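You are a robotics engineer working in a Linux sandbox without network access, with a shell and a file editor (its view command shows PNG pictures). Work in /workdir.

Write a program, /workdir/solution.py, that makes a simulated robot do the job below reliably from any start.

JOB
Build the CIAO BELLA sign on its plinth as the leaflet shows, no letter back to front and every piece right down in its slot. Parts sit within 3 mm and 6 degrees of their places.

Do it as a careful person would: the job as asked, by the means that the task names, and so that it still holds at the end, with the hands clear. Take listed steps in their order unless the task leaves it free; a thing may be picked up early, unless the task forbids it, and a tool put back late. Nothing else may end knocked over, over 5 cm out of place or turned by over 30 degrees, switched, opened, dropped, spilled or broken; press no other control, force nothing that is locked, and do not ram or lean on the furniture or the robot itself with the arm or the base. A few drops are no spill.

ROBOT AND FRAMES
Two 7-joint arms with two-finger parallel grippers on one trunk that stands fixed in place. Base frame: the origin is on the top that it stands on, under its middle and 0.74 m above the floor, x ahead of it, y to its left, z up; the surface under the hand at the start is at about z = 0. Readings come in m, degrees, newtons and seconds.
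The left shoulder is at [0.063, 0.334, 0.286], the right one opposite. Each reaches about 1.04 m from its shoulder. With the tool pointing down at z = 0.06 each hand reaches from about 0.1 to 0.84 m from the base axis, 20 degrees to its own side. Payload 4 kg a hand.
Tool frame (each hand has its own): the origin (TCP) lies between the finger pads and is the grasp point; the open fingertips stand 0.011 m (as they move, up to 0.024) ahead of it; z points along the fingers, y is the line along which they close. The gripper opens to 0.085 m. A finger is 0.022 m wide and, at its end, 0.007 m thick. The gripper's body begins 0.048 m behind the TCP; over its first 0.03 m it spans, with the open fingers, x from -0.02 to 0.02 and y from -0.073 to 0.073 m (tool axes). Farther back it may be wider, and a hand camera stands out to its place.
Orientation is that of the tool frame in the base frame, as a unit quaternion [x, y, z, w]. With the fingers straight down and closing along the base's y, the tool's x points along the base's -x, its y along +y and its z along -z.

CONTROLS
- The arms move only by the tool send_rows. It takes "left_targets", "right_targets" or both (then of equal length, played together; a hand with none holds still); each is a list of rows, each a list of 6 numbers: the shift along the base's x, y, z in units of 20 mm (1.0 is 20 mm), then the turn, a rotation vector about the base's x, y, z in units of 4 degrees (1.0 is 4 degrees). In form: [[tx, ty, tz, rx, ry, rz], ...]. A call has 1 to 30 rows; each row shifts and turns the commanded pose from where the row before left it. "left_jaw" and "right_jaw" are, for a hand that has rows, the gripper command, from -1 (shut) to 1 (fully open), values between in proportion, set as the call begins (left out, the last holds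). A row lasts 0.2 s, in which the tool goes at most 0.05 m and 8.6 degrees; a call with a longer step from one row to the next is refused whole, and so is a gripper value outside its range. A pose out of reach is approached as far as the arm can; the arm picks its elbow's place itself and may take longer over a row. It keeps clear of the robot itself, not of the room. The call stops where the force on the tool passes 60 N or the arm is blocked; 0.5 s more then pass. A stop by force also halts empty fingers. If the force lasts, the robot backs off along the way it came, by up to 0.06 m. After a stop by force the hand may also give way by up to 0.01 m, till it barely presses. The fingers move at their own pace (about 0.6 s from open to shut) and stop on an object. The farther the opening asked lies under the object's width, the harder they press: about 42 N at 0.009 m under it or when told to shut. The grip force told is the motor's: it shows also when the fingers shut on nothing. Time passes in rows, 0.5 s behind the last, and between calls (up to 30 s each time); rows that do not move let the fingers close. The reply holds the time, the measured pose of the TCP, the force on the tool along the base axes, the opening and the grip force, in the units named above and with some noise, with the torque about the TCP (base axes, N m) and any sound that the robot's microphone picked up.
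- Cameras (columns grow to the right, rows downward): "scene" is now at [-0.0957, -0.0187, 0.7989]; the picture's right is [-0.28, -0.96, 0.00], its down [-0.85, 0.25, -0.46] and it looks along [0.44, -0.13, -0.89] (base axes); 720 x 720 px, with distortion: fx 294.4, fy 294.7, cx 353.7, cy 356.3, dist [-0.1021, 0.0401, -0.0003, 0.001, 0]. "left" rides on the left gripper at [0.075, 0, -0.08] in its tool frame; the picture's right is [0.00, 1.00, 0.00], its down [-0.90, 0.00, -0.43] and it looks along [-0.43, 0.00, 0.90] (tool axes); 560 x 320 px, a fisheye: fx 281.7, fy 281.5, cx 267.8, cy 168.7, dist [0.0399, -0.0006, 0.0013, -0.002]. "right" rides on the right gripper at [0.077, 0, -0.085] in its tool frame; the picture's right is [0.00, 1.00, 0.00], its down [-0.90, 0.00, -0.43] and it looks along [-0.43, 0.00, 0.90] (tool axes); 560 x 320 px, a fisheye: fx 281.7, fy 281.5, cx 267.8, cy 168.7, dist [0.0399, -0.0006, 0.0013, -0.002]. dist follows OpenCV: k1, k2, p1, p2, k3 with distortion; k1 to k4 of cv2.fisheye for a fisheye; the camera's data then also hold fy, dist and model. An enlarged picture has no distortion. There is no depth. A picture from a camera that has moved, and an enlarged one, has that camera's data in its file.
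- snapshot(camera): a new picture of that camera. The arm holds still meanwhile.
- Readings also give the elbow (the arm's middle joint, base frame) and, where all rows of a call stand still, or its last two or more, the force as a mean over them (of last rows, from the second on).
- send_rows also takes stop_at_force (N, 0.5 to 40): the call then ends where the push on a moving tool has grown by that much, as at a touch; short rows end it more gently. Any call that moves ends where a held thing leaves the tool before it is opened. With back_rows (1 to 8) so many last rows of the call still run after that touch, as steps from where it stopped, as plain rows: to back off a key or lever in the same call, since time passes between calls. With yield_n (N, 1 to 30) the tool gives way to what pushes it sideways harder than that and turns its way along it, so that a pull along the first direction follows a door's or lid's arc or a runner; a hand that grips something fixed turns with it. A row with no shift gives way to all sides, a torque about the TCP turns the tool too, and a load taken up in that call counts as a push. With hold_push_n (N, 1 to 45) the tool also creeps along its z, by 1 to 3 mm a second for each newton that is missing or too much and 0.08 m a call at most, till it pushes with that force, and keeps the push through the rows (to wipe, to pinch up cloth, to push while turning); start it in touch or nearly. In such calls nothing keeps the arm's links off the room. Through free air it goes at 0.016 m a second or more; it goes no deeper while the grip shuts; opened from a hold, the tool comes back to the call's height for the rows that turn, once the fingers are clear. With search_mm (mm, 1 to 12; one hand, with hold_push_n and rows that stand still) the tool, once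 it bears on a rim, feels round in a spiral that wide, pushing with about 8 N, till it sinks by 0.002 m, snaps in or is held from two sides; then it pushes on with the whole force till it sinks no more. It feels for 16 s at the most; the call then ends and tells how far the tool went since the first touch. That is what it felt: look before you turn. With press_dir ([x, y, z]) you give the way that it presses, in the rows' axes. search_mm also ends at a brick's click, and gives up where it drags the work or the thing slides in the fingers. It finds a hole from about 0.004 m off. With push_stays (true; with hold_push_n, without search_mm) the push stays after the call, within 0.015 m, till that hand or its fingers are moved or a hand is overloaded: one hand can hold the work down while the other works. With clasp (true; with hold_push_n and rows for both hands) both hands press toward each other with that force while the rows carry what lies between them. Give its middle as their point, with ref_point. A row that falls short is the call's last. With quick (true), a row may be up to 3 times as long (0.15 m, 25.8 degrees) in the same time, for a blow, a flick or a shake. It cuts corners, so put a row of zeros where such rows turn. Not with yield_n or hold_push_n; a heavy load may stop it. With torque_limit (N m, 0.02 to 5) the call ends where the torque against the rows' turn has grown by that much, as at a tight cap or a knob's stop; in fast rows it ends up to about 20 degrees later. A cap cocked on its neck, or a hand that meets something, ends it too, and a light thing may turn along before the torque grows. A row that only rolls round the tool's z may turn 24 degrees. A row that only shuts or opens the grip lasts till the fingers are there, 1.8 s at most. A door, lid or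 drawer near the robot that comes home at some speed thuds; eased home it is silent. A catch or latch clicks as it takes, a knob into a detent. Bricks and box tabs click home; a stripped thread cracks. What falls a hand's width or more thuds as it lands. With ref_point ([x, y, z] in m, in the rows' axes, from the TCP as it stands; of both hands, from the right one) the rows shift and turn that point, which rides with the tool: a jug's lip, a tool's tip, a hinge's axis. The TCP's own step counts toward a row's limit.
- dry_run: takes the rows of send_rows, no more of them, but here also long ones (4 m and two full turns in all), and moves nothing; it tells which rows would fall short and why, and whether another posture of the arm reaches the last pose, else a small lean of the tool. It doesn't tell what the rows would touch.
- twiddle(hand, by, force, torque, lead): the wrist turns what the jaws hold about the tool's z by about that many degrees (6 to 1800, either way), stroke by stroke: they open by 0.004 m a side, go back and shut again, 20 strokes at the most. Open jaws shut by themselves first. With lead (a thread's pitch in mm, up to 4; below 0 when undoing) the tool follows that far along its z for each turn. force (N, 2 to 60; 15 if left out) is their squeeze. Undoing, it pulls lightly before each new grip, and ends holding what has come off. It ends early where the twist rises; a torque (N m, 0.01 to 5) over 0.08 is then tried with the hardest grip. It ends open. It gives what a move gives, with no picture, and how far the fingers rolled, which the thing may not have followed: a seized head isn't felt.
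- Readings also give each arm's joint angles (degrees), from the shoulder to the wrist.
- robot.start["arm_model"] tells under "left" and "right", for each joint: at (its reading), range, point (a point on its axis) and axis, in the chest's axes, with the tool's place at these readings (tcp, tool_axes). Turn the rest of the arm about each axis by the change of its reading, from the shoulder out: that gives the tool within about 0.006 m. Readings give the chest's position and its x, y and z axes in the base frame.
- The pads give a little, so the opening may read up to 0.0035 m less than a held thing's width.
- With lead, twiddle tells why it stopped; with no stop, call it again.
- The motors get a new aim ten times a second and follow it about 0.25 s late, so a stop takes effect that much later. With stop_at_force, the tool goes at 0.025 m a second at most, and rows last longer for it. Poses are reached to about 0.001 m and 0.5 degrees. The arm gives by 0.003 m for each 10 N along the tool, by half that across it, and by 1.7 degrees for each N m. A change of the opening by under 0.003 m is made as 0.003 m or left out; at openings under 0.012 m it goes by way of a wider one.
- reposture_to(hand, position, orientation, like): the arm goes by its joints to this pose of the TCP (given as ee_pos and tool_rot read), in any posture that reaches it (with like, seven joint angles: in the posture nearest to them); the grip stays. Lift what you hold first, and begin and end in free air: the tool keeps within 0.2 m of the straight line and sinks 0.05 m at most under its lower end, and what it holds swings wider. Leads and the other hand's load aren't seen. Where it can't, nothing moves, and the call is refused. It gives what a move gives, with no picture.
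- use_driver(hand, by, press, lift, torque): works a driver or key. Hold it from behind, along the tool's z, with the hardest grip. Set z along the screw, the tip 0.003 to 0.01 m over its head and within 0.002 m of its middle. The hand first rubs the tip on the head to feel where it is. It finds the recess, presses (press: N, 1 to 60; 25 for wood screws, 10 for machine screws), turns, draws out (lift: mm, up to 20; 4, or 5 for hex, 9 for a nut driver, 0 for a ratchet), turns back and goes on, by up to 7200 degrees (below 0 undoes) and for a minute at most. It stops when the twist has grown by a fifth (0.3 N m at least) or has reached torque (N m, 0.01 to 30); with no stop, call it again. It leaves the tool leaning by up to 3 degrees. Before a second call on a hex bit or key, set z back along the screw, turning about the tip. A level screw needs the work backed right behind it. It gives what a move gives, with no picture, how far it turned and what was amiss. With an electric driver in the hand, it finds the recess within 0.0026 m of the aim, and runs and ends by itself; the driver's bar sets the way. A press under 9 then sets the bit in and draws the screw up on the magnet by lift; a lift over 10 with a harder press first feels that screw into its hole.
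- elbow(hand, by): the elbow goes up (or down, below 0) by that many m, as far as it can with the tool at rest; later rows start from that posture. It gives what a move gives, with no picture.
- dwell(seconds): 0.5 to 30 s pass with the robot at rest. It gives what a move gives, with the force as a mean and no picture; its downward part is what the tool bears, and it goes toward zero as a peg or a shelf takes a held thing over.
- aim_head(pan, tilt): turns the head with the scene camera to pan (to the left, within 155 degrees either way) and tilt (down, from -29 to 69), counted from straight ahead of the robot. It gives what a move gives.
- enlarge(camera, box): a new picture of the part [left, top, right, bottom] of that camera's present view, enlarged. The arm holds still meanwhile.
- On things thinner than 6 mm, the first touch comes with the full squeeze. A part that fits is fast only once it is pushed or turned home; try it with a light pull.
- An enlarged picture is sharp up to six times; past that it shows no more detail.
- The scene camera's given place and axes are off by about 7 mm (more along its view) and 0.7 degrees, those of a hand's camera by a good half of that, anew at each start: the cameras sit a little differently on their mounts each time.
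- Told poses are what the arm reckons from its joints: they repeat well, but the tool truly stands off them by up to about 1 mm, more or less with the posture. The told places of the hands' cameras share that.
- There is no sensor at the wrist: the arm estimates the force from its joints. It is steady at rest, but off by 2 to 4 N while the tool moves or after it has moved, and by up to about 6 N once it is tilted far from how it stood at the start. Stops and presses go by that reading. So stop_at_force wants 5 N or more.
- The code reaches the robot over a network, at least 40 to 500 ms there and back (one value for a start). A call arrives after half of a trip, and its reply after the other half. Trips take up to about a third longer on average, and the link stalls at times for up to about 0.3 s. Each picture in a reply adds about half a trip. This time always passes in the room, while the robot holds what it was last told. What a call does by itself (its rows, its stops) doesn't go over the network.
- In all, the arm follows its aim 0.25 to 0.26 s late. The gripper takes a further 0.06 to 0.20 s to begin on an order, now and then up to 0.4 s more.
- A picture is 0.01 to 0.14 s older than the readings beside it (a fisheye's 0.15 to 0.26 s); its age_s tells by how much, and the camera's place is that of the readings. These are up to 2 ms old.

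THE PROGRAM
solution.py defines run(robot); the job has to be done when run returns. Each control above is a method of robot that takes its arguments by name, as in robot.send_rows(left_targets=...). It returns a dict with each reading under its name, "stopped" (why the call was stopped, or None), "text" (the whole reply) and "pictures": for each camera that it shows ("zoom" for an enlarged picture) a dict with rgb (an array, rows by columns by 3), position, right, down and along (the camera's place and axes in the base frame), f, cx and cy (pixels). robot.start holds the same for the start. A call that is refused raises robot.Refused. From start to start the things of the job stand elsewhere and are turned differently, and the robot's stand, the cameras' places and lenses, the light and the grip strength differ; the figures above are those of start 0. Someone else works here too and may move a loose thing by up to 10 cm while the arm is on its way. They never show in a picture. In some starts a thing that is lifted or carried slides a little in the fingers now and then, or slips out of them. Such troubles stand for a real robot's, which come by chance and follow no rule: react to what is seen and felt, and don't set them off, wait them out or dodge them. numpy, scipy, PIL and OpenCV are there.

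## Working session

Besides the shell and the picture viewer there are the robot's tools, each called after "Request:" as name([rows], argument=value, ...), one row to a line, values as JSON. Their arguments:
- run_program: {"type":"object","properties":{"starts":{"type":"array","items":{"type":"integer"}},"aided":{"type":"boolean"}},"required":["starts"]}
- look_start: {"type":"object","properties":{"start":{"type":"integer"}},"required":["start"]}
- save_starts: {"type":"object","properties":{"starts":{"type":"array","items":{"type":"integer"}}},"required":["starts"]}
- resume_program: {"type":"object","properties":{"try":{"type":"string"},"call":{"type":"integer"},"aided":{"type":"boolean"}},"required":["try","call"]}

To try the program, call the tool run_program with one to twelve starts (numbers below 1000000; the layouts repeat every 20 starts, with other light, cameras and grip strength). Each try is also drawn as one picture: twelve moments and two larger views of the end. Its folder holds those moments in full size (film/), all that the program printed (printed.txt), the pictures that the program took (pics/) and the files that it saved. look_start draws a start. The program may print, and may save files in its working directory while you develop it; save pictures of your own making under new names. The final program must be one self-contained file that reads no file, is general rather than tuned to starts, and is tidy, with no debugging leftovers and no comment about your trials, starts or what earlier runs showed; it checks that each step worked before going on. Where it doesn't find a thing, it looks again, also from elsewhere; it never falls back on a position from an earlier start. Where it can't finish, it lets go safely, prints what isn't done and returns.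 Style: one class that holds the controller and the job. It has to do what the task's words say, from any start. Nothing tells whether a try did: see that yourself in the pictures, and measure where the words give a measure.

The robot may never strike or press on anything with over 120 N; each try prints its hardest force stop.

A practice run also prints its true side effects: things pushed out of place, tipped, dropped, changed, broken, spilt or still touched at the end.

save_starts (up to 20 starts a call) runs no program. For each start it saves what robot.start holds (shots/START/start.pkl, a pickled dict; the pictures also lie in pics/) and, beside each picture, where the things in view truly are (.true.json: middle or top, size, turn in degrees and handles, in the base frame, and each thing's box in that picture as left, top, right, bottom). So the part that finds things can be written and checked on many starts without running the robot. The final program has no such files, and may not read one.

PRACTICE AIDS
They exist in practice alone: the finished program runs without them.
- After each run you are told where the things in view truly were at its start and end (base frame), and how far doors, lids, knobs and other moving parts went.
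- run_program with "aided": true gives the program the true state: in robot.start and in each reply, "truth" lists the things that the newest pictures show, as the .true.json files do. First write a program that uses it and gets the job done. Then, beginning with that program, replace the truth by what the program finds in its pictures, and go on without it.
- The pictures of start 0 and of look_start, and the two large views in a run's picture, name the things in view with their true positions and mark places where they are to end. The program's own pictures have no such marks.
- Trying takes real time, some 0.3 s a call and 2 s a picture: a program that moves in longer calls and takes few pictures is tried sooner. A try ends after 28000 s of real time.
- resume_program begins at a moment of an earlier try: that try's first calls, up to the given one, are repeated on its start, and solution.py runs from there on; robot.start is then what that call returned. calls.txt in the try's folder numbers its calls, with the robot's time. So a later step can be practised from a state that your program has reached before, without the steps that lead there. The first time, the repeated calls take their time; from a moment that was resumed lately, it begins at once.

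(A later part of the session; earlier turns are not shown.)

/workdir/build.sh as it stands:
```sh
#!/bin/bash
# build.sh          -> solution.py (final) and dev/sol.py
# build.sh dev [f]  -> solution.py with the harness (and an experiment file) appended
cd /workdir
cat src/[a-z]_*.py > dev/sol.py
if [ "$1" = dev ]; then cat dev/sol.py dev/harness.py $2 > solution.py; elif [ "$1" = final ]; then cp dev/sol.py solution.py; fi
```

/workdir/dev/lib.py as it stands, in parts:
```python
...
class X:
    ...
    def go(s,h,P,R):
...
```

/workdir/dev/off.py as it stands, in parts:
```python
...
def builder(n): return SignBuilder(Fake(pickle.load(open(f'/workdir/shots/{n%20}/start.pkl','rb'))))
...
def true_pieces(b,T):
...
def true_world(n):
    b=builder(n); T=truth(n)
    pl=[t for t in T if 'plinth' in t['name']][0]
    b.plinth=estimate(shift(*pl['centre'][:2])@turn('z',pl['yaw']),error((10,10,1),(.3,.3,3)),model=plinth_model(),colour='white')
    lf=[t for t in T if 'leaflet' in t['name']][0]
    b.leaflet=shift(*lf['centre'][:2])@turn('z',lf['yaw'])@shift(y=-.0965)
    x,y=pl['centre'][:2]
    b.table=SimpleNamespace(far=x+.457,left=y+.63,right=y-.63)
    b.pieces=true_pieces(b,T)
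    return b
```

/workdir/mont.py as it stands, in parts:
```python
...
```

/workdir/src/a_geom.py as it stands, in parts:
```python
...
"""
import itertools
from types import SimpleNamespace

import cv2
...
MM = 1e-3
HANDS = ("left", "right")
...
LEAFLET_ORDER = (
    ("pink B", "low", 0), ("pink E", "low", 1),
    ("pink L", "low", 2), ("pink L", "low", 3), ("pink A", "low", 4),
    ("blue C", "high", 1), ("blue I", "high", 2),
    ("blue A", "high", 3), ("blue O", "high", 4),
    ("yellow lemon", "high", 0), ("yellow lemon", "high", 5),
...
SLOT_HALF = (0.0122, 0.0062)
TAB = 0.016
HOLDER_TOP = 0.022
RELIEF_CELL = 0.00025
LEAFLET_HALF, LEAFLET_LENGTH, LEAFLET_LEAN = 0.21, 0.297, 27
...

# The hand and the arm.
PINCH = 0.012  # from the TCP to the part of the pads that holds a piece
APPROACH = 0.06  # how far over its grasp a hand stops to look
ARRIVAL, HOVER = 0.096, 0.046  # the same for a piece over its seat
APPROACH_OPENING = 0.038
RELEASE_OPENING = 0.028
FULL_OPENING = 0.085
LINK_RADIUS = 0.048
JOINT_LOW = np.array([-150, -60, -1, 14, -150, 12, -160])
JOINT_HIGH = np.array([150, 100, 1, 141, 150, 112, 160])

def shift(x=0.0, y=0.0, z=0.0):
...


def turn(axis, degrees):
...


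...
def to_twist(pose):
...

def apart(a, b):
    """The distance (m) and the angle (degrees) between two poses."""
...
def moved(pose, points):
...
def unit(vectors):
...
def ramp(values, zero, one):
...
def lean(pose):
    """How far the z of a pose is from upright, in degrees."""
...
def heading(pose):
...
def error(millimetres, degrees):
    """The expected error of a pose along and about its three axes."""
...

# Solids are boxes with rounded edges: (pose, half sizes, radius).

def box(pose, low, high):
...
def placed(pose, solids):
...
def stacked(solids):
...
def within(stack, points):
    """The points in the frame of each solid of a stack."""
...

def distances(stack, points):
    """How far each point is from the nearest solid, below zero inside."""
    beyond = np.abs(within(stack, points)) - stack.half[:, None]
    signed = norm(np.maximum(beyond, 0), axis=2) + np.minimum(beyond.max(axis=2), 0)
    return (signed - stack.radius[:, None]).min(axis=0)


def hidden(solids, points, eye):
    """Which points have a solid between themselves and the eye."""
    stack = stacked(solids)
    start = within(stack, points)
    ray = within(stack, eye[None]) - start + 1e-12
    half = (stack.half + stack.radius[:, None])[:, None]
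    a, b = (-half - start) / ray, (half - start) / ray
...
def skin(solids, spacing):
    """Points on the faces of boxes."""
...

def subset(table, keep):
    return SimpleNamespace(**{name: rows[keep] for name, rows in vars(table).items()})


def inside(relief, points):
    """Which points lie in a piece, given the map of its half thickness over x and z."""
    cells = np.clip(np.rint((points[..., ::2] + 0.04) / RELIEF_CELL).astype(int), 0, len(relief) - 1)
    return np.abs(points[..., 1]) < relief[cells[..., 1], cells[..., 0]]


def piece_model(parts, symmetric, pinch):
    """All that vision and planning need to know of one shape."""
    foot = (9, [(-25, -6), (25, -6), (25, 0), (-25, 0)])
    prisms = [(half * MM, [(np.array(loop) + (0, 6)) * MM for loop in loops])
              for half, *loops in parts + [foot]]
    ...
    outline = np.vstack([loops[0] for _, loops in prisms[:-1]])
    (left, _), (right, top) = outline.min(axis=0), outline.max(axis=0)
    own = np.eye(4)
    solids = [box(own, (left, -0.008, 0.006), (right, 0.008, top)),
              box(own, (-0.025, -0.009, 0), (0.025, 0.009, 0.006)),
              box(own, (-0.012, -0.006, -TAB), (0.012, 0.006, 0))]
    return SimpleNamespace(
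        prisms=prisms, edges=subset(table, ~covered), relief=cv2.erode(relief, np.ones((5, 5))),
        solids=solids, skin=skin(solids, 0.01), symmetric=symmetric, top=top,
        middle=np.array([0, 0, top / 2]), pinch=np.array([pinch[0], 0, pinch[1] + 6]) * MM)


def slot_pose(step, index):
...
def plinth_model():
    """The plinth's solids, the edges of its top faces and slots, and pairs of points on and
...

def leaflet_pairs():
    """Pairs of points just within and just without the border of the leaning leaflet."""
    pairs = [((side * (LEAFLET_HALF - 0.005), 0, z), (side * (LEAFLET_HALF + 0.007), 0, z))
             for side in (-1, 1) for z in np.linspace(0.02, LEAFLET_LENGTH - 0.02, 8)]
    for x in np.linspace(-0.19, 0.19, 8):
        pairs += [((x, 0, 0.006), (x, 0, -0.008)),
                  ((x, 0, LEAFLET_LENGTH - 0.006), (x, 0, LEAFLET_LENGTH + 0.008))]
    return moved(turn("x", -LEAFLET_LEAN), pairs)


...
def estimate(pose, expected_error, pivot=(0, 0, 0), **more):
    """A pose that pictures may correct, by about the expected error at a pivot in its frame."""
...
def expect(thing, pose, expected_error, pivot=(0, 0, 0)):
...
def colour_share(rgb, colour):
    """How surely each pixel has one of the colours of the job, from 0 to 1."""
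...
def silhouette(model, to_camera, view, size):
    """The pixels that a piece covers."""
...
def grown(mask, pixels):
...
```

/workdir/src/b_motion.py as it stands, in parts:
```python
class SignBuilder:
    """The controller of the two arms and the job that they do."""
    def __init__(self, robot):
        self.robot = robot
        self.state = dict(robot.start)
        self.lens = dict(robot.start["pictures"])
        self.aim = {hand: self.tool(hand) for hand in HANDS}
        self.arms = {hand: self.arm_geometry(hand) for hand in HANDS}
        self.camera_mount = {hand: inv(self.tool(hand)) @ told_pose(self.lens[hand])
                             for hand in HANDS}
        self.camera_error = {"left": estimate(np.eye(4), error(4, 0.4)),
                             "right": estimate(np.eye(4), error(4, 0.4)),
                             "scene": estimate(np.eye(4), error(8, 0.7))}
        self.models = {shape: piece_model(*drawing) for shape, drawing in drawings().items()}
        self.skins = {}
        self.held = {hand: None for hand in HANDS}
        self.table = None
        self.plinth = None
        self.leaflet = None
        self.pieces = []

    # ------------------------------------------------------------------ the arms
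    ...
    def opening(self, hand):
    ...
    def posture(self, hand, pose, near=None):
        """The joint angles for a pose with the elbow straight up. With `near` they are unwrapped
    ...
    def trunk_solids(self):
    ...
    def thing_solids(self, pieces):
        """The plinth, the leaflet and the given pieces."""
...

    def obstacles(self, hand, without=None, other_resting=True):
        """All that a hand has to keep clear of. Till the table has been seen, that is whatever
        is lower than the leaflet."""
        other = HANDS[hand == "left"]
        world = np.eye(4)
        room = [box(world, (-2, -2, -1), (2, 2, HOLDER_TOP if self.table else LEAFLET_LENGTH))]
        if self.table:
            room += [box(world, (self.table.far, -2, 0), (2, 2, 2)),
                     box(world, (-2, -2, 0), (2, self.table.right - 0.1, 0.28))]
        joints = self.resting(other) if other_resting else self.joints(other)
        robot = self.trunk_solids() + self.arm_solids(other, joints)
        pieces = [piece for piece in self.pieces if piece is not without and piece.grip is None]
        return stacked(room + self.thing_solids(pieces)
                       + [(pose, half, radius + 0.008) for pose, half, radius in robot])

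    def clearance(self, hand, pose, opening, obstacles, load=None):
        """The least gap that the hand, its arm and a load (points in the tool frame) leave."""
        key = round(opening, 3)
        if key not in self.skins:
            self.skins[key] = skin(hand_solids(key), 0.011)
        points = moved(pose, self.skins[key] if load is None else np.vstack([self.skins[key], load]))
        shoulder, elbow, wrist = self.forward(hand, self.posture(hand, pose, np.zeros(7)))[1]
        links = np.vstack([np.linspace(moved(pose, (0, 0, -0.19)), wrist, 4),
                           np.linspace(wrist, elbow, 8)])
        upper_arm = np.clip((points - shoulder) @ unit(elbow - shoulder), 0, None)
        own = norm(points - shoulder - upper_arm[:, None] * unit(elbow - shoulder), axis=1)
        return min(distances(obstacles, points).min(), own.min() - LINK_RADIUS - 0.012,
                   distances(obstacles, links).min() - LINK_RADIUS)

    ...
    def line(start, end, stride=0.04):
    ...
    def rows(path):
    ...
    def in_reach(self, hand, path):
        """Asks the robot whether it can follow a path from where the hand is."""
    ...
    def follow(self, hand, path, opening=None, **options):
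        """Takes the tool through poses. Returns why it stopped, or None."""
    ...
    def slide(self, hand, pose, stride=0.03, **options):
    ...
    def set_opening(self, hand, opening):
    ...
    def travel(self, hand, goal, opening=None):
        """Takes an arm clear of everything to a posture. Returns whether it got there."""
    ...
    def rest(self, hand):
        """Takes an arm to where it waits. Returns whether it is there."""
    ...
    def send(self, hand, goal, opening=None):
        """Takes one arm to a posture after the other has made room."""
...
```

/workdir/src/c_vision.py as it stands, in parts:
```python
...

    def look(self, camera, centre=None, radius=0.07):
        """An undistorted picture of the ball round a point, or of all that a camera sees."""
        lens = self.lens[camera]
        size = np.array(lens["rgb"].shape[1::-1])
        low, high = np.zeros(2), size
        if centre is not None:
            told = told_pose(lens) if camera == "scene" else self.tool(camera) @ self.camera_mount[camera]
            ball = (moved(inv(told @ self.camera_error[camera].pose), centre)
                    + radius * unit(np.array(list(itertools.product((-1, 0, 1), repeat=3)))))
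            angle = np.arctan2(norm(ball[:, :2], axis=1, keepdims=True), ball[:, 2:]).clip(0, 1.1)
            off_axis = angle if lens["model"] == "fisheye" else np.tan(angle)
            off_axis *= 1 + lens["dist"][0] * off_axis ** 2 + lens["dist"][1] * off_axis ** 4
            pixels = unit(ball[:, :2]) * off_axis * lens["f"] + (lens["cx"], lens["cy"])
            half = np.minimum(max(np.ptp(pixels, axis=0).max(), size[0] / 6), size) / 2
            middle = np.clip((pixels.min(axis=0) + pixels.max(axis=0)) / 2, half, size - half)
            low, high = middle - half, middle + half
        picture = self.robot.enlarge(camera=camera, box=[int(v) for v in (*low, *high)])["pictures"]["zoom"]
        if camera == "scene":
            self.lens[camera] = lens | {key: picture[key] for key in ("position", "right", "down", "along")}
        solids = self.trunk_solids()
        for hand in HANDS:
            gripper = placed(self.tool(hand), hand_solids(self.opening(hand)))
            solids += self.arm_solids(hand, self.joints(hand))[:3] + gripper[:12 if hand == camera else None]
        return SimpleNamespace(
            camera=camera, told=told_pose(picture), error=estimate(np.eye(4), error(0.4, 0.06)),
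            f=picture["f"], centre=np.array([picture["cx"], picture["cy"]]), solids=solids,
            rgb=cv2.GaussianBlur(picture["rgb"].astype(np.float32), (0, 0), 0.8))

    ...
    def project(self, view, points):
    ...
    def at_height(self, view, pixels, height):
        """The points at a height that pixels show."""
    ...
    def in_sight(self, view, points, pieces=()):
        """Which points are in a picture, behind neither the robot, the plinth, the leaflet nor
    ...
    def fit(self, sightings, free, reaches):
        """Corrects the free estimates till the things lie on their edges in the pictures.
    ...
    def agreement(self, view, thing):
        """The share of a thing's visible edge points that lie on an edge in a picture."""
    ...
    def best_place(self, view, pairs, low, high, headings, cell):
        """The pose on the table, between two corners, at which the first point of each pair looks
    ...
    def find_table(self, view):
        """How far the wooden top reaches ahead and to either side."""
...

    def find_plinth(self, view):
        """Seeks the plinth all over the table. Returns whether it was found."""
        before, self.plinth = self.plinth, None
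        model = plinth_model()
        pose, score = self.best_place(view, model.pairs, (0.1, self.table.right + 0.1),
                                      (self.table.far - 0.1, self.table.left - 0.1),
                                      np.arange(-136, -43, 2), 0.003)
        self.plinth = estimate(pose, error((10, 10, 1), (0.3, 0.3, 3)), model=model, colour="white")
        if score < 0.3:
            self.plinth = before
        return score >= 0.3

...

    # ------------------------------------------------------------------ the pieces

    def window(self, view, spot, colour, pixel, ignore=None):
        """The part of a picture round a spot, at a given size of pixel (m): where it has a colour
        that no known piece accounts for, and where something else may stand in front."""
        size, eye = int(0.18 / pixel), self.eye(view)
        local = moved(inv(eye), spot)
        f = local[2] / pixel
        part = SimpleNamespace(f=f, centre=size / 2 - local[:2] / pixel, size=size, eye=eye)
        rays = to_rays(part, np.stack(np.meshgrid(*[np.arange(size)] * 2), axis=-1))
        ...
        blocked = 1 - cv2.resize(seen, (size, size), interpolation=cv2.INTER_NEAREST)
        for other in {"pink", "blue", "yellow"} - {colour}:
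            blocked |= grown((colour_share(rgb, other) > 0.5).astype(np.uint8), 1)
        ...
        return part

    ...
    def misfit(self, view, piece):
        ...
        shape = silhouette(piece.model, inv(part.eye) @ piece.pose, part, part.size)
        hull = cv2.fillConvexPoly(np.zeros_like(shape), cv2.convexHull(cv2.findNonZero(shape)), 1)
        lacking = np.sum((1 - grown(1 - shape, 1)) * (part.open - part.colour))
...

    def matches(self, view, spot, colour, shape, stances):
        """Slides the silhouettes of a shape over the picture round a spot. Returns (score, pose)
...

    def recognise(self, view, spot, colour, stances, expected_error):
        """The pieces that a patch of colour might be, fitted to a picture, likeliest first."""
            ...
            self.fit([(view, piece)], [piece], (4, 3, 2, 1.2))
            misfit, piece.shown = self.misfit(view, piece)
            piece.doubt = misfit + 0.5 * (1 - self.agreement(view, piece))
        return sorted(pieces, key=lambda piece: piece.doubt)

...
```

```bash
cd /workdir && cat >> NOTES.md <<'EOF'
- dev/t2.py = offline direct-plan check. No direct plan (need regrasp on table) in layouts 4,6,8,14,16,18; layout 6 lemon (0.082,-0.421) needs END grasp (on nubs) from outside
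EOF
python3 - <<'EOF'
s=open('/workdir/src/a_geom.py').read()
s=s.replace('''JOINT_HIGH = np.array([150, 100, 1, 141, 150, 112, 160])''','''JOINT_HIGH = np.array([150, 100, 1, 143, 150, 113, 160])''')
s=s.replace('''HOLDER_TOP = 0.022
''','''HOLDER_HALF, HOLDER_TOP = (0.105, 0.06), 0.022
''')
s=s.replace('''import itertools
''','''import itertools
from collections import Counter
''')
s=s.replace('''def distances(stack, points):
    """How far each point is from the nearest solid, below zero inside."""
    beyond = np.abs(within(stack, points)) - stack.half[:, None]
    signed = norm(np.maximum(beyond, 0), axis=2) + np.minimum(beyond.max(axis=2), 0)
    return (signed - stack.radius[:, None]).min(axis=0)
''','''def distances(stack, points):
    """How far each point is from each solid, below zero inside."""
    x, y, z = (np.abs(within(stack, points)) - stack.half[:, None]).transpose(2, 0, 1)
    outside = np.sqrt(sum(np.maximum(beyond, 0) ** 2 for beyond in (x, y, z)))
    return outside + np.minimum(np.maximum(np.maximum(x, y), z), 0) - stack.radius[:, None]


def least_gap(stack, points):
    """The least distance of points from solids, told up to 0.03 m."""
    middle = points.mean(axis=0)
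    near = distances(stack, middle[None])[:, 0] < norm(points - middle, axis=1).max() + 0.03
    return distances(subset(stack, near), points).min(initial=0.03)
''')
s=s.replace('''def subset(table, keep):
    return SimpleNamespace(**{name: rows[keep] for name, rows in vars(table).items()})


''','')
s=s.replace('''# Solids are boxes''','''def subset(table, keep):
    return SimpleNamespace(**{name: rows[keep] for name, rows in vars(table).items()})


def ball(centre, radius):
    return centre + radius * unit(np.array(list(itertools.product((-1, 0, 1), repeat=3))))


def require(condition, trouble):
    if not condition:
        raise RuntimeError(trouble)


# Solids are boxes''')
s=s.replace('''def leaflet_pairs():''','''def holder_pairs():
    """Pairs of points just within and just without the border of a holder's top."""
    length, depth = HOLDER_HALF
    border = [((x, side * depth), (0, side)) for x in np.linspace(-0.095, 0.095, 9) for side in (-1, 1)]
    border += [((side * length, y), (side, 0)) for y in np.linspace(-0.05, 0.05, 6) for side in (-1, 1)]
    return np.array([[(*np.add(point, np.multiply(out, offset)), HOLDER_TOP) for offset in (-0.005, 0.006)]
                     for point, out in border])


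def leaflet_pairs():''')
open('/workdir/src/a_geom.py','w').write(s)

s=open('/workdir/src/b_motion.py').read()
s=s.replace('''        return min(distances(obstacles, points).min(), own.min() - LINK_RADIUS - 0.012,
                   distances(obstacles, links).min() - LINK_RADIUS)''','''        return min(least_gap(obstacles, points), own.min() - LINK_RADIUS - 0.012,
                   distances(obstacles, links).min() - LINK_RADIUS)''')
s=s.replace('''        self.leaflet = None
''','''        self.leaflet = None
        self.holders = []
''')
s=s.replace('''        """All that a hand has to keep clear of. Till the table has been seen, that is whatever
        is lower than the leaflet."""''','''        """All that a hand has to keep clear of. Till the table has been seen, that is whatever
        is lower than the leaflet."""''')
s=s.replace('''        room = [box(world, (-2, -2, -1), (2, 2, HOLDER_TOP if self.table else LEAFLET_LENGTH))]
''','''        room = [box(world, (-2, -2, -1), (2, 2, 0 if self.table else LEAFLET_LENGTH))]
        room += self.holder_solids()
''')
s=s.replace('''    def obstacles(self''','''    def holder_solids(self):
        return [box(pose, (*np.negative(HOLDER_HALF), 0), (*HOLDER_HALF, HOLDER_TOP)) for pose in self.holders]

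    def obstacles(self''')
open('/workdir/src/b_motion.py','w').write(s)

s=open('/workdir/src/c_vision.py').read()
s=s.replace('''    def look(self, camera, centre=None, radius=0.07):
        """An undistorted picture of the ball round a point, or of all that a camera sees."""''','''    def look(self, camera, points=None):
        """An undistorted picture that just takes in some points, or all that a camera sees."""''')
s=s.replace('''        if centre is not None:''','''        if points is not None:''')
s=s.replace('''            ball = (moved(inv(told @ self.camera_error[camera].pose), centre)
                    + radius * unit(np.array(list(itertools.product((-1, 0, 1), repeat=3)))))
            angle = np.arctan2(norm(ball[:, :2], axis=1, keepdims=True), ball[:, 2:]).clip(0, 1.1)''','''            local = moved(inv(told @ self.camera_error[camera].pose), points)
            angle = np.arctan2(norm(local[:, :2], axis=1, keepdims=True), local[:, 2:]).clip(0, 1.1)''')
s=s.replace("pixels = unit(ball[:, :2])","pixels = unit(local[:, :2])")
i=s.index('    def find_plinth(self'); j=s.index('    # ------------------------------------------------------------------ the pieces')
s=s[:i]+'''    def anywhere(self, view, pairs, headings, cell):
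        low, high = (0.05, self.table.right + 0.05), (self.table.far - 0.1, self.table.left - 0.05)
        return self.best_place(view, pairs, low, high, headings, cell)

    def find_plinth(self, view):
        """Seeks the plinth all over the table. Returns whether it was found."""
        before, self.plinth = self.plinth, None
        model = plinth_model()
        pose, score = self.anywhere(view, model.pairs, np.arange(-136, -43, 2), 0.003)
        found = estimate(pose, error((10, 10, 1), (0.2, 0.2, 3)), model=model, colour="white")
        self.plinth = found if score > 0.3 else before
        return self.plinth is found

    def find_leaflet(self, view):
        self.leaflet = None
        pose, score = self.anywhere(view, leaflet_pairs(), np.arange(-130, -49, 2), 0.004)
        self.leaflet = pose if score > 0.15 else None

    def find_holders(self, view):
        """Finds the two holders, the second with the first one hidden."""
        self.holders = []
        for _ in range(2):
            masked = SimpleNamespace(**vars(view) | {"solids": view.solids + self.holder_solids()})
            pose, score = self.anywhere(masked, holder_pairs(), np.arange(-180, 0, 4), 0.004)
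            if score > 0.2:
                self.holders.append(pose)

    def support(self, point):
        """The height of the surface under a point."""
        solids = self.holder_solids() + placed(self.plinth.pose, self.plinth.model.solids)
        return max([0] + [pose[2, 3] + half[2] for pose, half, _ in solids
                          if np.all(np.abs(moved(inv(pose), point)[:2]) < half[:2])])

'''+s[j:]
s=s.replace('''            misfit, piece.shown = self.misfit(view, piece)
            piece.doubt = misfit + 0.5 * (1 - self.agreement(view, piece))
        return''','''            self.judge(view, piece)
        return''')
s=s.replace('''    def matches(self''','''    def judge(self, view, piece):
        """Notes how much a picture speaks against a piece, and how much of it the picture shows."""
        misfit, piece.shown = self.misfit(view, piece)
        piece.doubt = misfit + 0.5 * (1 - self.agreement(view, piece))

    def matches(self''')
s=s.replace('''        hull = cv2.fillConvexPoly''','''        hull = cv2.fillConvexPoly''')
open('/workdir/src/c_vision.py','w').write(s)
EOF
cat > src/d_search.py <<'EOF'

    # ------------------------------------------------------------------ taking stock

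    def patches(self, view):
        """The (colour, spot) of patches on the table that no known piece accounts for."""
        size, eye = len(view.rgb), self.eye(view)
        unexplained = np.ones((size, size), np.uint8)
        for piece in self.pieces:
            depth = moved(inv(eye), piece.pose[:3, 3])[2]
            if depth > 0.08:
                shape = silhouette(piece.model, inv(eye) @ piece.pose, view, size)
                unexplained[grown(shape, int(4 * MM * view.f / depth) + 2) > 0] = 0
        for colour in PIECE_COLOURS:
            mask = unexplained * (colour_share(view.rgb, colour) > 0.6)
            count, labels, stats, _ = cv2.connectedComponentsWithStats(mask)
            thickness = cv2.distanceTransform(mask, cv2.DIST_L2, 3)
            for label in np.flatnonzero(stats[1:, cv2.CC_STAT_AREA] > 15) + 1:
                core = np.unravel_index(np.argmax(thickness * (labels == label)), mask.shape)
                ray = [self.at_height(view, np.array(core[::-1]), z) for z in np.arange(0.13, 0.02, -0.01)]
                spot = next(point for point in ray if point[2] < self.support(point) + 0.035)
                pixel = moved(inv(eye), spot)[2] / view.f
                if (stats[label, cv2.CC_STAT_AREA] * pixel ** 2 > 150 * MM ** 2
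                        and thickness[core] * pixel > 3.5 * MM and pixel < 4 * MM
                        and -0.06 < spot[0] < self.table.far and self.table.right < spot[1] < self.table.left
                        and self.in_sight(view, spot[None])[0]):
                    yield colour, spot

    def identify(self, view, spot, colour):
        """Adds the piece that a patch of colour most likely is: upright, or else fallen."""
        def upright(model):
            seat = TAB if colour == "yellow" else HOLDER_TOP
            return [shift(z=max(seat, self.support(spot))) @ turn("z", angle)
                    for angle in range(0, 180 if model.symmetric else 360, 15)]

        def lying(model):
            return [shift(z=self.support(spot) + 0.009) @ turn("z", angle) @ turn("x", side)
                    for angle in range(0, 360, 15) for side in (90, -90)[:2 - model.symmetric]]

        candidates = self.recognise(view, spot, colour, upright, error((10, 10, 3), (0.3, 0.3, 15)))
        if not candidates or candidates[0].doubt > SURE_DOUBT:
            candidates += self.recognise(view, spot, colour, lying, error((10, 3, 10), (5, 15, 5)))
        if not candidates:
            return
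        best = min(candidates, key=lambda piece: piece.doubt)
        rivals = [piece.doubt for piece in candidates
                  if piece.kind != best.kind or self.turned(best.model, piece.pose, best.pose) > 25]
        best.sure = best.doubt < min([SURE_DOUBT] + [doubt - 0.07 for doubt in rivals]) and best.shown > 0.6
        same = self.loose(best.kind)
        if best.sure and same and not self.missing()[best.kind]:
            self.forget(same[0])
        self.pieces.append(best)

    def scan(self, wide):
        """Compares a wide picture with the pieces known: forgets those that are gone, and takes
        a closer look at whatever is new."""
        for piece in list(self.pieces):
            if piece.grip is None and self.in_sight(wide, self.middle(piece)[None])[0]:
                misfit, shown = self.misfit(wide, piece)
                if misfit > 0.5 and shown > 0.4:
                    self.forget(piece)
        tried, close = [], None
        for _ in range(2 * len(LEAFLET_ORDER)):
            fresh = ((colour, spot) for colour, spot in self.patches(wide)
                     if all(norm(spot - other) > 0.025 for other in tried))
            colour, spot = next(fresh, (None, None))
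            if colour is None:
                return
            tried.append(spot)
            if close is None or np.any(np.abs(self.project(close, ball(spot, 0.05)) / len(close.rgb) - 0.5) > 0.5):
                close = self.look(wide.camera, ball(spot, 0.11))
            self.identify(close, spot, colour)

    @staticmethod
    def middle(piece):
        return moved(piece.pose, piece.model.middle)

    def forget(self, piece):
        self.pieces = [other for other in self.pieces if other is not piece]

    def loose(self, kind):
        return [piece for piece in self.pieces if piece.kind == kind and piece.sure and piece.slot is None]

    def missing(self):
        return (Counter(kind for kind, _, _ in LEAFLET_ORDER)
                - Counter(piece.kind for piece in self.pieces if piece.sure))

    def vantages(self, hand, target, azimuth):
        """Postures from which a hand's camera sees a point, from as near to a side as may be."""
        obstacles, blocking = self.obstacles(hand), self.trunk_solids() + self.thing_solids([])
        for aside, elevation, distance in itertools.product(
                (0, 25, -25, 50, -50), (55, 68, 40), (0.24, 0.33)):
            camera = (shift(*target) @ turn("z", azimuth + aside - 90) @ turn("x", 90 + elevation)
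                      @ shift(z=-distance))
            pose = camera @ inv(self.camera_mount[hand])
            joints = self.posture(hand, pose)
            if (joints is not None and self.clearance(hand, pose, self.opening(hand), obstacles) > 0.02
                    and not hidden(blocking, target[None], camera[:3, 3])[0]):
                yield joints

    def go_and_see(self, hands, target, azimuths):
        """Brings a hand's camera to where it sees a point. Returns the hand, or None."""
        for hand, azimuth in itertools.product(hands, azimuths):
            if any(self.send(hand, joints) for joints in itertools.islice(self.vantages(hand, target, azimuth), 3)):
                return hand
        return None

    def inspect(self, target, azimuths, piece=None):
        """Looks round a point with the nearer hand, afresh at a piece that is in doubt."""
        hand = self.go_and_see(HANDS if target[1] > 0 else HANDS[::-1], target, azimuths)
        if hand:
            self.forget(piece)
            self.scan(self.look(hand, ball(target, 0.16)))

    def survey(self):
        """Looks over the table with the scene camera while both arms are out of the way."""
        require(all([self.rest(hand) for hand in HANDS]), "an arm could not get out of the way")
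        if self.table is None:
            self.table = self.find_table(self.look("scene"))
        wide = self.look("scene", [(x, y, z) for x, z in ((0, 0), (self.table.far, 0.25))
                                   for y in (self.table.left, self.table.right)])
        if self.plinth is None or self.agreement(wide, self.plinth) < 0.5:
            require(self.find_plinth(wide), "the plinth is not in sight")
            self.fit([(wide, self.plinth)], [self.plinth], (6, 4, 3))
            self.carry_along()
        self.find_leaflet(wide)
        self.find_holders(wide)
        return wide

    def carry_along(self):
        """Keeps the pieces that are in their slots with the plinth."""
        for piece in self.pieces:
            if piece.slot:
                piece.pose = self.plinth.pose @ slot_pose(*piece.slot)

    def calibrate(self):
        """Learns how the cameras truly sit from pictures of the plinth taken from several sides."""
        corners = moved(self.plinth.pose, skin(self.plinth.model.solids, 1))
        views = [self.look("scene", corners * 1.2 - corners.mean(axis=0) * 0.2)]
        self.fit([(views[0], self.plinth)], [self.plinth], (5, 3, 2, 1.2))
        for hand in HANDS:
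            for x, azimuths in ((0.05, (-35, 35)), (-0.06, (-90, 90)), (0, (-145, 145))):
                target = moved(self.plinth.pose, (x, 0, 0.1))
                if self.go_and_see([hand], target, np.add(azimuths, heading(self.plinth.pose))):
                    views.append(self.look(hand, ball(target, 0.15)))
                    self.register(views[-1])
        views = [view for view in views if self.agreement(view, self.plinth) > 0.5]
        require({view.camera for view in views} == set(self.camera_error), "a camera does not see the plinth")
        expect(self.plinth, self.plinth.pose, error((15, 15, 0.5), (0.1, 0.1, 3)))
        self.fit([(view, self.plinth) for view in views],
                 [self.plinth, *self.camera_error.values(), *(view.error for view in views)], (3, 2, 1.5, 1))

    def register(self, view):
        """Shifts a picture's own error so that it shows the plinth where that is thought to be."""
        plinth, self.plinth = self.plinth, None
        middle = plinth.pose[:2, 3]
        pose, _ = self.best_place(view, plinth.model.pairs, middle - 0.028, middle + 0.028,
                                  heading(plinth.pose) + np.arange(-3, 4), 0.002)
        self.plinth = estimate(pose, error(8, 1), model=plinth.model, colour="white")
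        self.fit([(view, self.plinth)], [self.plinth], (5, 4, 3, 2, 1.2))
        view.error.pose = inv(self.eye(view)) @ plinth.pose @ inv(self.plinth.pose) @ self.eye(view)
        self.plinth = plinth

    def take_stock(self, kinds):
        """Finds where the pieces are, and looks from elsewhere for any of some kinds that lack."""
        def lacking():
            return any(self.missing()[kind] for kind in kinds)

        self.scan(self.survey())
        for hand in HANDS:
            if lacking():
                self.scan(self.look(hand))
        for aside in (20, -35, 90):
            for piece in [piece for piece in self.pieces if not piece.sure]:
                if lacking() and any(piece is known for known in self.pieces):
                    self.inspect(self.middle(piece), heading(piece.pose) + aside + np.array([90, -90]), piece)
        for x, y in itertools.product((0.1, 0.42), np.linspace(self.table.left - 0.15, self.table.right + 0.15, 5)):
            if lacking():
                self.inspect(np.array([x, y, 0.11]), (0, 90, -90) if x < 0.3 else (180, 90, -90))
EOF
cat > src/e_plan.py <<'EOF'

    # ------------------------------------------------------------------ choosing a grasp

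    @staticmethod
    def face_grasps(model):
        """Tool poses in a piece's frame that pinch its two faces."""
        for tilt, flip in itertools.product((0, 12, -12, 22, -22, 32, -32, 42, -42, 52, -52), (0, 180)):
            pose = (shift(*model.pinch) @ turn("z", flip) @ turn("y", tilt) @ turn("x", 180)
                    @ shift(z=-PINCH))
            yield SimpleNamespace(pose=pose, width=THICKNESS, cost=abs(tilt) / (30 if tilt > 0 else 20))

    @staticmethod
    def end_grasps(model):
        """Tool poses in a piece's frame that pinch its two ends, slanting from a face."""
        height, width = model.ends
        for side, tilt, flip in itertools.product((-1, 1), (35, 45, 55), (90, -90)):
            pose = (shift(0, side * 0.004, height) @ turn("x", -side * tilt) @ turn("z", flip)
                    @ turn("x", 180) @ shift(z=-0.017))
            yield SimpleNamespace(pose=pose, width=width, cost=3 + abs(tilt - 45) / 30)

    def stroke_cost(self, hand, low, opening, obstacles):
        """What it costs to work at a pose and rise from it: little where gaps and joints have
        room to spare, and without bound where they have none."""
        poses = [shift(z=z) @ low for z in np.array([0, 0.25, 0.55, 1]) * ARRIVAL]
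        postures = [self.posture(hand, pose) for pose in poses]
        if any(joints is None for joints in postures):
            return np.inf
        gap = min(self.clearance(hand, pose, opening, obstacles) for pose in poses)
        spare = np.minimum(postures - JOINT_LOW, JOINT_HIGH - postures)[:, [0, 1, 3, 4, 5, 6]].min()
        reach = norm((low[:3, 3] - self.arms[hand].shoulder)[:2])
        return np.inf if gap < 0.002 else 2 * ramp(gap, 0.008, 0.002) + ramp(spare, 15, 0) + reach

    def holds(self, piece, poses, grasps, spare_opening):
        """The ways in which a hand can hold a piece in one of some (cost, pose), cheapest first."""
        holds = []
        for hand in HANDS:
            obstacles = self.obstacles(hand, without=piece)
            for grasp, (cost, pose) in itertools.product(grasps, poses):
                cost += grasp.cost + self.stroke_cost(hand, pose @ grasp.pose, grasp.width + spare_opening, obstacles)
                if cost < np.inf:
                    holds.append(SimpleNamespace(cost=cost, hand=hand, grasp=grasp, pose=pose))
        return sorted(holds, key=lambda hold: hold.cost)

    def seats(self, piece, pose, slot):
        """The (cost, pose) in which a piece reads properly in a slot. One that looks the same
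        from behind had better keep the face that it shows to the robot."""
        seat = self.plinth.pose @ slot_pose(*slot)
        if not piece.model.symmetric:
            return [(0, seat)]
        return [(4 * (option[:3, 0] @ pose[:3, 0] < 0 and lean(pose) < 10), option)
                for option in (seat, seat @ turn("z", 180))]

    def free_spots(self, piece):
        """Places on the bare table where a piece can stand, those with most room first."""
        others = [other for other in self.pieces if other is not piece]
        solids = stacked(self.thing_solids(others) + self.holder_solids() + self.trunk_solids())
        spots = np.array(list(itertools.product(
            np.arange(0.14, self.table.far - 0.2, 0.04),
            np.arange(self.table.right + 0.1, self.table.left - 0.1, 0.04), [TAB])))
        room = np.minimum(distances(solids, spots).min(axis=0), 0.09)
        taken = []
        for spot in spots[np.argsort(0.1 * norm(spots - (0.3, 0, TAB), axis=1) - room)]:
            if distances(solids, spot[None]).min() > 0.05 and all(norm(spot - other) > 0.07 for other in taken):
                taken.append(spot)
        return taken

    def plans(self, piece, slot):
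        """Ways to get a piece into a slot, cheapest first. Where no one grasp suits both ends,
        a plan leads to a spot on the table from which another grasp does."""
        def plan(cost, pick, pose, slot):
            return SimpleNamespace(cost=cost, piece=piece, hand=pick.hand, grasp=pick.grasp, pose=pose, slot=slot)

        faces = list(self.face_grasps(piece.model))
        picks = self.holds(piece, [(0, piece.pose)], faces, APPROACH_SPARE)
        puts = self.holds(piece, self.seats(piece, piece.pose, slot), faces, RELEASE_SPARE)
        plans = [plan(pick.cost + put.cost - put.grasp.cost, pick, put.pose, slot)
                 for pick, put in itertools.product(picks, puts)
                 if pick.hand == put.hand and pick.grasp is put.grasp]
        if min((plan.cost for plan in plans), default=np.inf) > 5.5:
            picks += self.holds(piece, [(0, piece.pose)], list(self.end_grasps(piece.model)), APPROACH_SPARE)
            obstacles = {hand: self.obstacles(hand, without=piece) for hand in HANDS}

            def cheapest(holds, pose):
                costs = ((hold.cost + self.stroke_cost(hold.hand, pose @ hold.grasp.pose,
                                                       hold.grasp.width + APPROACH_SPARE, obstacles[hold.hand]), hold)
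                         for hold in holds[:8])
                return next((pair for pair in costs if pair[0] < np.inf), (np.inf, None))

            for count, spot in enumerate(self.free_spots(piece)):
                if count >= 4 and any(plan.slot is None for plan in plans):
                    break
                for angle in range(0, 360, 30):
                    pose = shift(*spot) @ turn("z", angle)
                    first, pick = cheapest(picks, pose)
                    second, put = cheapest(puts, pose) if pick else (np.inf, None)
                    if put:
                        turned = piece.model.symmetric and pose[:3, 0] @ put.pose[:3, 0] < 0.2
                        plans.append(plan(first + second + 3 * turned, pick, pose, None))
        return sorted(plans, key=lambda plan: plan.cost)
EOF
cat > src/f_job.py <<'EOF'

    # ------------------------------------------------------------------ handling a piece

    def sight_loose(self, hand, piece):
        """Measures a loose piece with a hand's camera, and makes sure that it is still there."""
        view = self.look(hand, ball(self.middle(piece), 0.065))
        upright = lean(piece.pose) < 3
        expect(piece, piece.pose, error((6, 6, 2), (0.2, 0.2, 6)) if upright else error(5, 4), piece.model.middle)
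        self.fit([(view, piece)], [piece], (6, 4, 3, 2, 1.2))
        self.judge(view, piece)
        if piece.doubt > LOST_DOUBT:
            self.forget(piece)
        require(piece.doubt <= LOST_DOUBT, f"the {piece.kind} is not where it was")

    def sight_held(self, hand, slot=None):
        """Measures how a piece sits in the fingers, and where the plinth is from there."""
        piece, tool = self.held[hand], self.tool(hand)
        across = np.abs(piece.grip[1, :3]) > 0.7
        expect(piece, tool @ piece.grip, error(np.where(across, 0.4, 4), np.where(across, 5, 0.3)),
               inv(piece.grip)[:3, 3])
        around = ball(self.middle(piece), 0.055)
        things = [piece]
        if slot:
            around = np.vstack([around, ball((self.plinth.pose @ slot_pose(*slot))[:3, 3], 0.06)])
            expect(self.plinth, self.plinth.pose, error((3, 3, 1), (0.2, 0.2, 1)), slot_pose(*slot)[:3, 3])
            things.append(self.plinth)
        view, overview = self.look(hand, around), self.look("scene", around)
        expect(overview.error, np.eye(4), error(2, 0.1))
        self.fit([(view, thing) for thing in things], things, (6, 4, 3, 2))
        self.fit([(overview, thing) for thing in things], [overview.error], (4, 3, 2))
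        self.fit(list(itertools.product((view, overview), things)), things + [overview.error], (2, 1.5, 1))
        self.judge(view, piece)
        require(piece.doubt <= LOST_DOUBT, f"the {piece.kind} does not sit in the fingers as it should")
        piece.grip = inv(tool) @ piece.pose
        if slot:
            require(max(self.agreement(picture, self.plinth) for picture in (view, overview)) > 0.5,
                    "the plinth is not where it was")
            self.carry_along()

    def is_holding(self, hand, width):
        return abs(self.opening(hand) - width + 0.001) < 0.0035

    def take(self, plan):
        """Grips a piece and lifts it straight up."""
        hand, piece, grasp = plan.hand, plan.piece, plan.grasp
        self.sight_loose(hand, piece)
        self.slide(hand, shift(z=APPROACH) @ piece.pose @ grasp.pose)
        require(not self.slide(hand, piece.pose @ grasp.pose, stop_at_force=10),
                f"the fingers met something over the {piece.kind}")
        self.sight_loose(hand, piece)
        require(apart(self.aim[hand], piece.pose @ grasp.pose)[0] < 0.005, f"the {piece.kind} has moved")
        self.follow(hand, [piece.pose @ grasp.pose] * 2)
        self.set_opening(hand, 0)
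        require(self.is_holding(hand, grasp.width), f"the fingers did not close on the {piece.kind}")
        self.held[hand], piece.grip, piece.slot = piece, inv(grasp.pose), None
        start = self.aim[hand]
        stopped = self.follow(hand, [shift(z=z) @ start for z in (0.003, 0.009, 0.018, 0.03, 0.05, 0.07, 0.085)])
        require(not stopped and self.is_holding(hand, grasp.width), f"the {piece.kind} did not come along")

    def carry(self, plan, pose):
        """Takes a held piece to a pose, high over its place."""
        hand, piece = plan.hand, plan.piece
        goal = self.posture(hand, pose @ plan.grasp.pose)
        arrived = goal is not None and self.travel(hand, goal)
        require(self.is_holding(hand, plan.grasp.width), f"the {piece.kind} slipped out of the fingers")
        require(arrived, f"there was no clear way for the {piece.kind}")

    def let_go(self, hand, width):
        """Opens the fingers a little and rises from the piece."""
        piece = self.held[hand]
        self.set_opening(hand, width + RELEASE_SPARE)
        self.held[hand], piece.grip = None, None
        self.slide(hand, shift(z=APPROACH) @ self.aim[hand], 0.015)

    def insert(self, plan):
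        """Sets a held piece right down into its slot. Returns whether it went in."""
        hand, piece = plan.hand, plan.piece
        facing = inv(self.plinth.pose @ slot_pose(*plan.slot)) @ plan.pose
        facing = turn("z", 180 * (facing[0, 0] < 0))

        def over(height):
            return shift(z=height) @ self.plinth.pose @ slot_pose(*plan.slot) @ facing @ inv(piece.grip)

        self.sight_held(hand, plan.slot)
        for _ in range(3):
            level = self.aim[hand][2, 3] - over(0)[2, 3]
            path = self.line(self.aim[hand], over(max(level, HOVER))) + self.line(over(max(level, HOVER)), over(HOVER), 0.02)
            require(not self.follow(hand, path), f"the {piece.kind} met something on its way down")
            grip = piece.grip
            self.sight_held(hand, plan.slot)
            if apart(self.tool(hand), over(HOVER))[0] < 0.002 and apart(grip, piece.grip)[1] < 1:
                break
        self.slide(hand, over(TAB + 0.003), 0.01)
        self.settle(hand, over(TAB + 0.003))
        down = shift(z=-TAB - 0.005) @ self.aim[hand]
        self.slide(hand, down, 0.004, stop_at_force=6)
        if self.tool(hand)[2, 3] - over(0)[2, 3] > 0.003:
            self.follow(hand, [self.aim[hand]] * 3, hold_push_n=12, search_mm=3)
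        else:
            self.follow(hand, [self.aim[hand]] * 3, hold_push_n=10)
        self.sight_held(hand, plan.slot)
        if self.is_seated(piece, plan.slot):
            return True
        self.slide(hand, shift(z=HOVER) @ self.aim[hand], 0.01)
        return False

    def settle(self, hand, pose):
        """Nudges the tool till its reading is level with a pose to a fraction of a millimetre."""
        for _ in range(3):
            off = (pose - self.tool(hand))[:2, 3]
            if norm(off) < 0.25 * MM:
                return
            self.follow(hand, [shift(*off) @ self.aim[hand]])

    def is_seated(self, piece, slot):
        seat = self.plinth.pose @ slot_pose(*slot)
        return apart(seat, piece.pose)[0] < 0.002 and self.turned(piece.model, seat, piece.pose) < 3

    def stand(self, plan):
        """Stands a held piece on its tab on the table."""
        hand, piece = plan.hand, plan.piece
        self.sight_held(hand)
        tool = plan.pose @ inv(piece.grip)
        self.slide(hand, shift(z=ARRIVAL) @ tool)
        self.slide(hand, shift(z=0.035) @ tool)
        self.slide(hand, shift(z=-0.004) @ tool, 0.005, stop_at_force=5)
        require(self.tool(hand)[2, 3] - tool[2, 3] < 0.004, f"the {piece.kind} met something over the table")
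        piece.pose = plan.pose

    # ------------------------------------------------------------------ the job

    def move_piece(self, kind, slot):
        """Takes a piece of a kind into a slot, or one stage toward it."""
        self.take_stock([kind])
        require(self.loose(kind), f"no {kind} is in sight")
        plans = sorted((plan for piece in self.loose(kind) for plan in self.plans(piece, slot)),
                       key=lambda plan: plan.cost)
        plan = next((plan for plan in plans[:6] if self.approach(plan)), None)
        require(plan, f"no hand can get at the {kind}")
        self.take(plan)
        self.carry(plan, shift(z=ARRIVAL) @ plan.pose)
        if plan.slot:
            require(any(self.insert(plan) for _ in range(3)), f"the {kind} does not go into its slot")
        else:
            self.stand(plan)
        plan.piece.slot = plan.slot
        self.let_go(plan.hand, plan.grasp.width)

    def approach(self, plan):
        """Brings a hand over its grasp. Returns whether it is there and can go down to it."""
        pose = plan.piece.pose @ plan.grasp.pose
        goal = self.posture(plan.hand, shift(z=APPROACH) @ pose)
        return (goal is not None and self.send(plan.hand, goal, plan.grasp.width + APPROACH_SPARE)
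                and self.in_reach(plan.hand, [pose]))

    def is_filled(self, slot):
        return any(piece.slot == slot for piece in self.pieces)

    def free_hands(self):
        for hand in HANDS:
            piece = self.held[hand]
            if piece is not None:
                self.forget(piece)
                self.held[hand] = None
            self.slide(hand, shift(z=max(0, 0.2 - self.aim[hand][2, 3])) @ self.aim[hand])

    def get_ready(self):
        """Clears the view, and learns the lie of the table and how the cameras sit."""
        self.robot.aim_head(pan=0, tilt=65)
        for hand in HANDS:
            self.slide(hand, shift(z=max(0, 0.35 - self.aim[hand][2, 3])) @ self.aim[hand])
        for hand in HANDS:
            self.rest(hand)
        self.survey()
        self.calibrate()
        self.take_stock([kind for kind, _, _ in LEAFLET_ORDER])

    def build(self):
        self.get_ready()
        for kind, *slot in LEAFLET_ORDER:
            for _ in range(5):
                if self.is_filled(tuple(slot)):
                    break
                try:
                    self.move_piece(kind, tuple(slot))
                except (RuntimeError, self.robot.Refused) as trouble:
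                    print(f"Setback: {trouble}.")
                    self.free_hands()
        self.scan(self.survey())
        for kind, *slot in LEAFLET_ORDER:
            if not self.is_filled(tuple(slot)):
                print(f"Not done: the {kind} is not in slot {slot[1] + 1} of the {slot[0]} step.")


def run(robot):
    SignBuilder(robot).build()
EOF
python3 - <<'EOF'
s=open('/workdir/src/a_geom.py').read()
s=s.replace('''APPROACH_OPENING = 0.038
RELEASE_OPENING = 0.028
''','''APPROACH_SPARE, RELEASE_SPARE = 0.02, 0.011  # how much wider than a piece the fingers open
''')
s=s.replace('''TAB = 0.016
''','''TAB = 0.016
THICKNESS = 0.016
''')
s=s.replace('''
# The hand and the arm.''','''PIECE_COLOURS = ("pink", "blue", "yellow")
SURE_DOUBT, LOST_DOUBT = 0.35, 0.55  # bounds on how much a picture speaks against a piece

# The hand and the arm.''')
s=s.replace('''symmetric=symmetric, top=top,
''','''symmetric=symmetric,
        ends=(0.003, 0.05) if right < 0.025 else (outline[outline[:, 0].argmax(), 1], 2 * right),
''')
open('/workdir/src/a_geom.py','w').write(s)
s=open('/workdir/src/c_vision.py').read()
s=s.replace('{"pink", "blue", "yellow"} - {colour}','set(PIECE_COLOURS) - {colour}')
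open('/workdir/src/c_vision.py','w').write(s)
EOF
cat > dev/harness.py <<'EOF'


# ---------------------------------------------------------------- development harness
import pickle as _pk, time as _time, os as _os, copy as _copy, functools as _ft, traceback as _tb
np.set_printoptions(precision=3, suppress=True, linewidth=170)
_os.makedirs('dbg', exist_ok=True)
_S = SimpleNamespace(b=None, n=0, t0=_time.time(), calls=0, cpu0=_time.process_time())
def _log(*a): print('[%d %.0fs]' % (_S.calls, _S.b.state.get('clock', 0)), *a, flush=True)
def _p(pose): return '(%.1f %.1f %.1f h%.1f l%.1f)' % (*(pose[:3, 3] * 1e3), heading(pose), lean(pose))
def _pc(p): return '%s%s %s d%.2f s%.2f' % (p.kind, '' if p.sure else '?', _p(p.pose), getattr(p, 'doubt', -1), getattr(p, 'shown', -1))
class _Robot:
    def __init__(s, r): s._r = r; s.start = r.start; s.Refused = r.Refused
    def __getattr__(s, name):
        def call(**k):
            _S.calls += 1
            try: r = getattr(s._r, name)(**k)
            except s.Refused as e: _log('REFUSED', name, e); raise
            if name == 'dry_run' and 'fall short' in r['text']: _log('dry', r['text'][:260])
            if r.get('stopped'): _log('stop:', r['stopped'][:110])
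            if 'truth' in r: _S.truth = r['truth']
            return r
        return call
def _dump(b, tag, **more):
    _S.n += 1
    d = {k: v for k, v in vars(b).items() if k not in ('robot', 'skins', 'models', 'lens', 'state', 'arms')}
    d['state'] = {k: v for k, v in b.state.items() if k != 'pictures'}
    models = {id(m): s for s, m in b.models.items()}
    class P(_pk.Pickler):
        def persistent_id(s, o):
            if id(o) in models: return ('model', models[id(o)])
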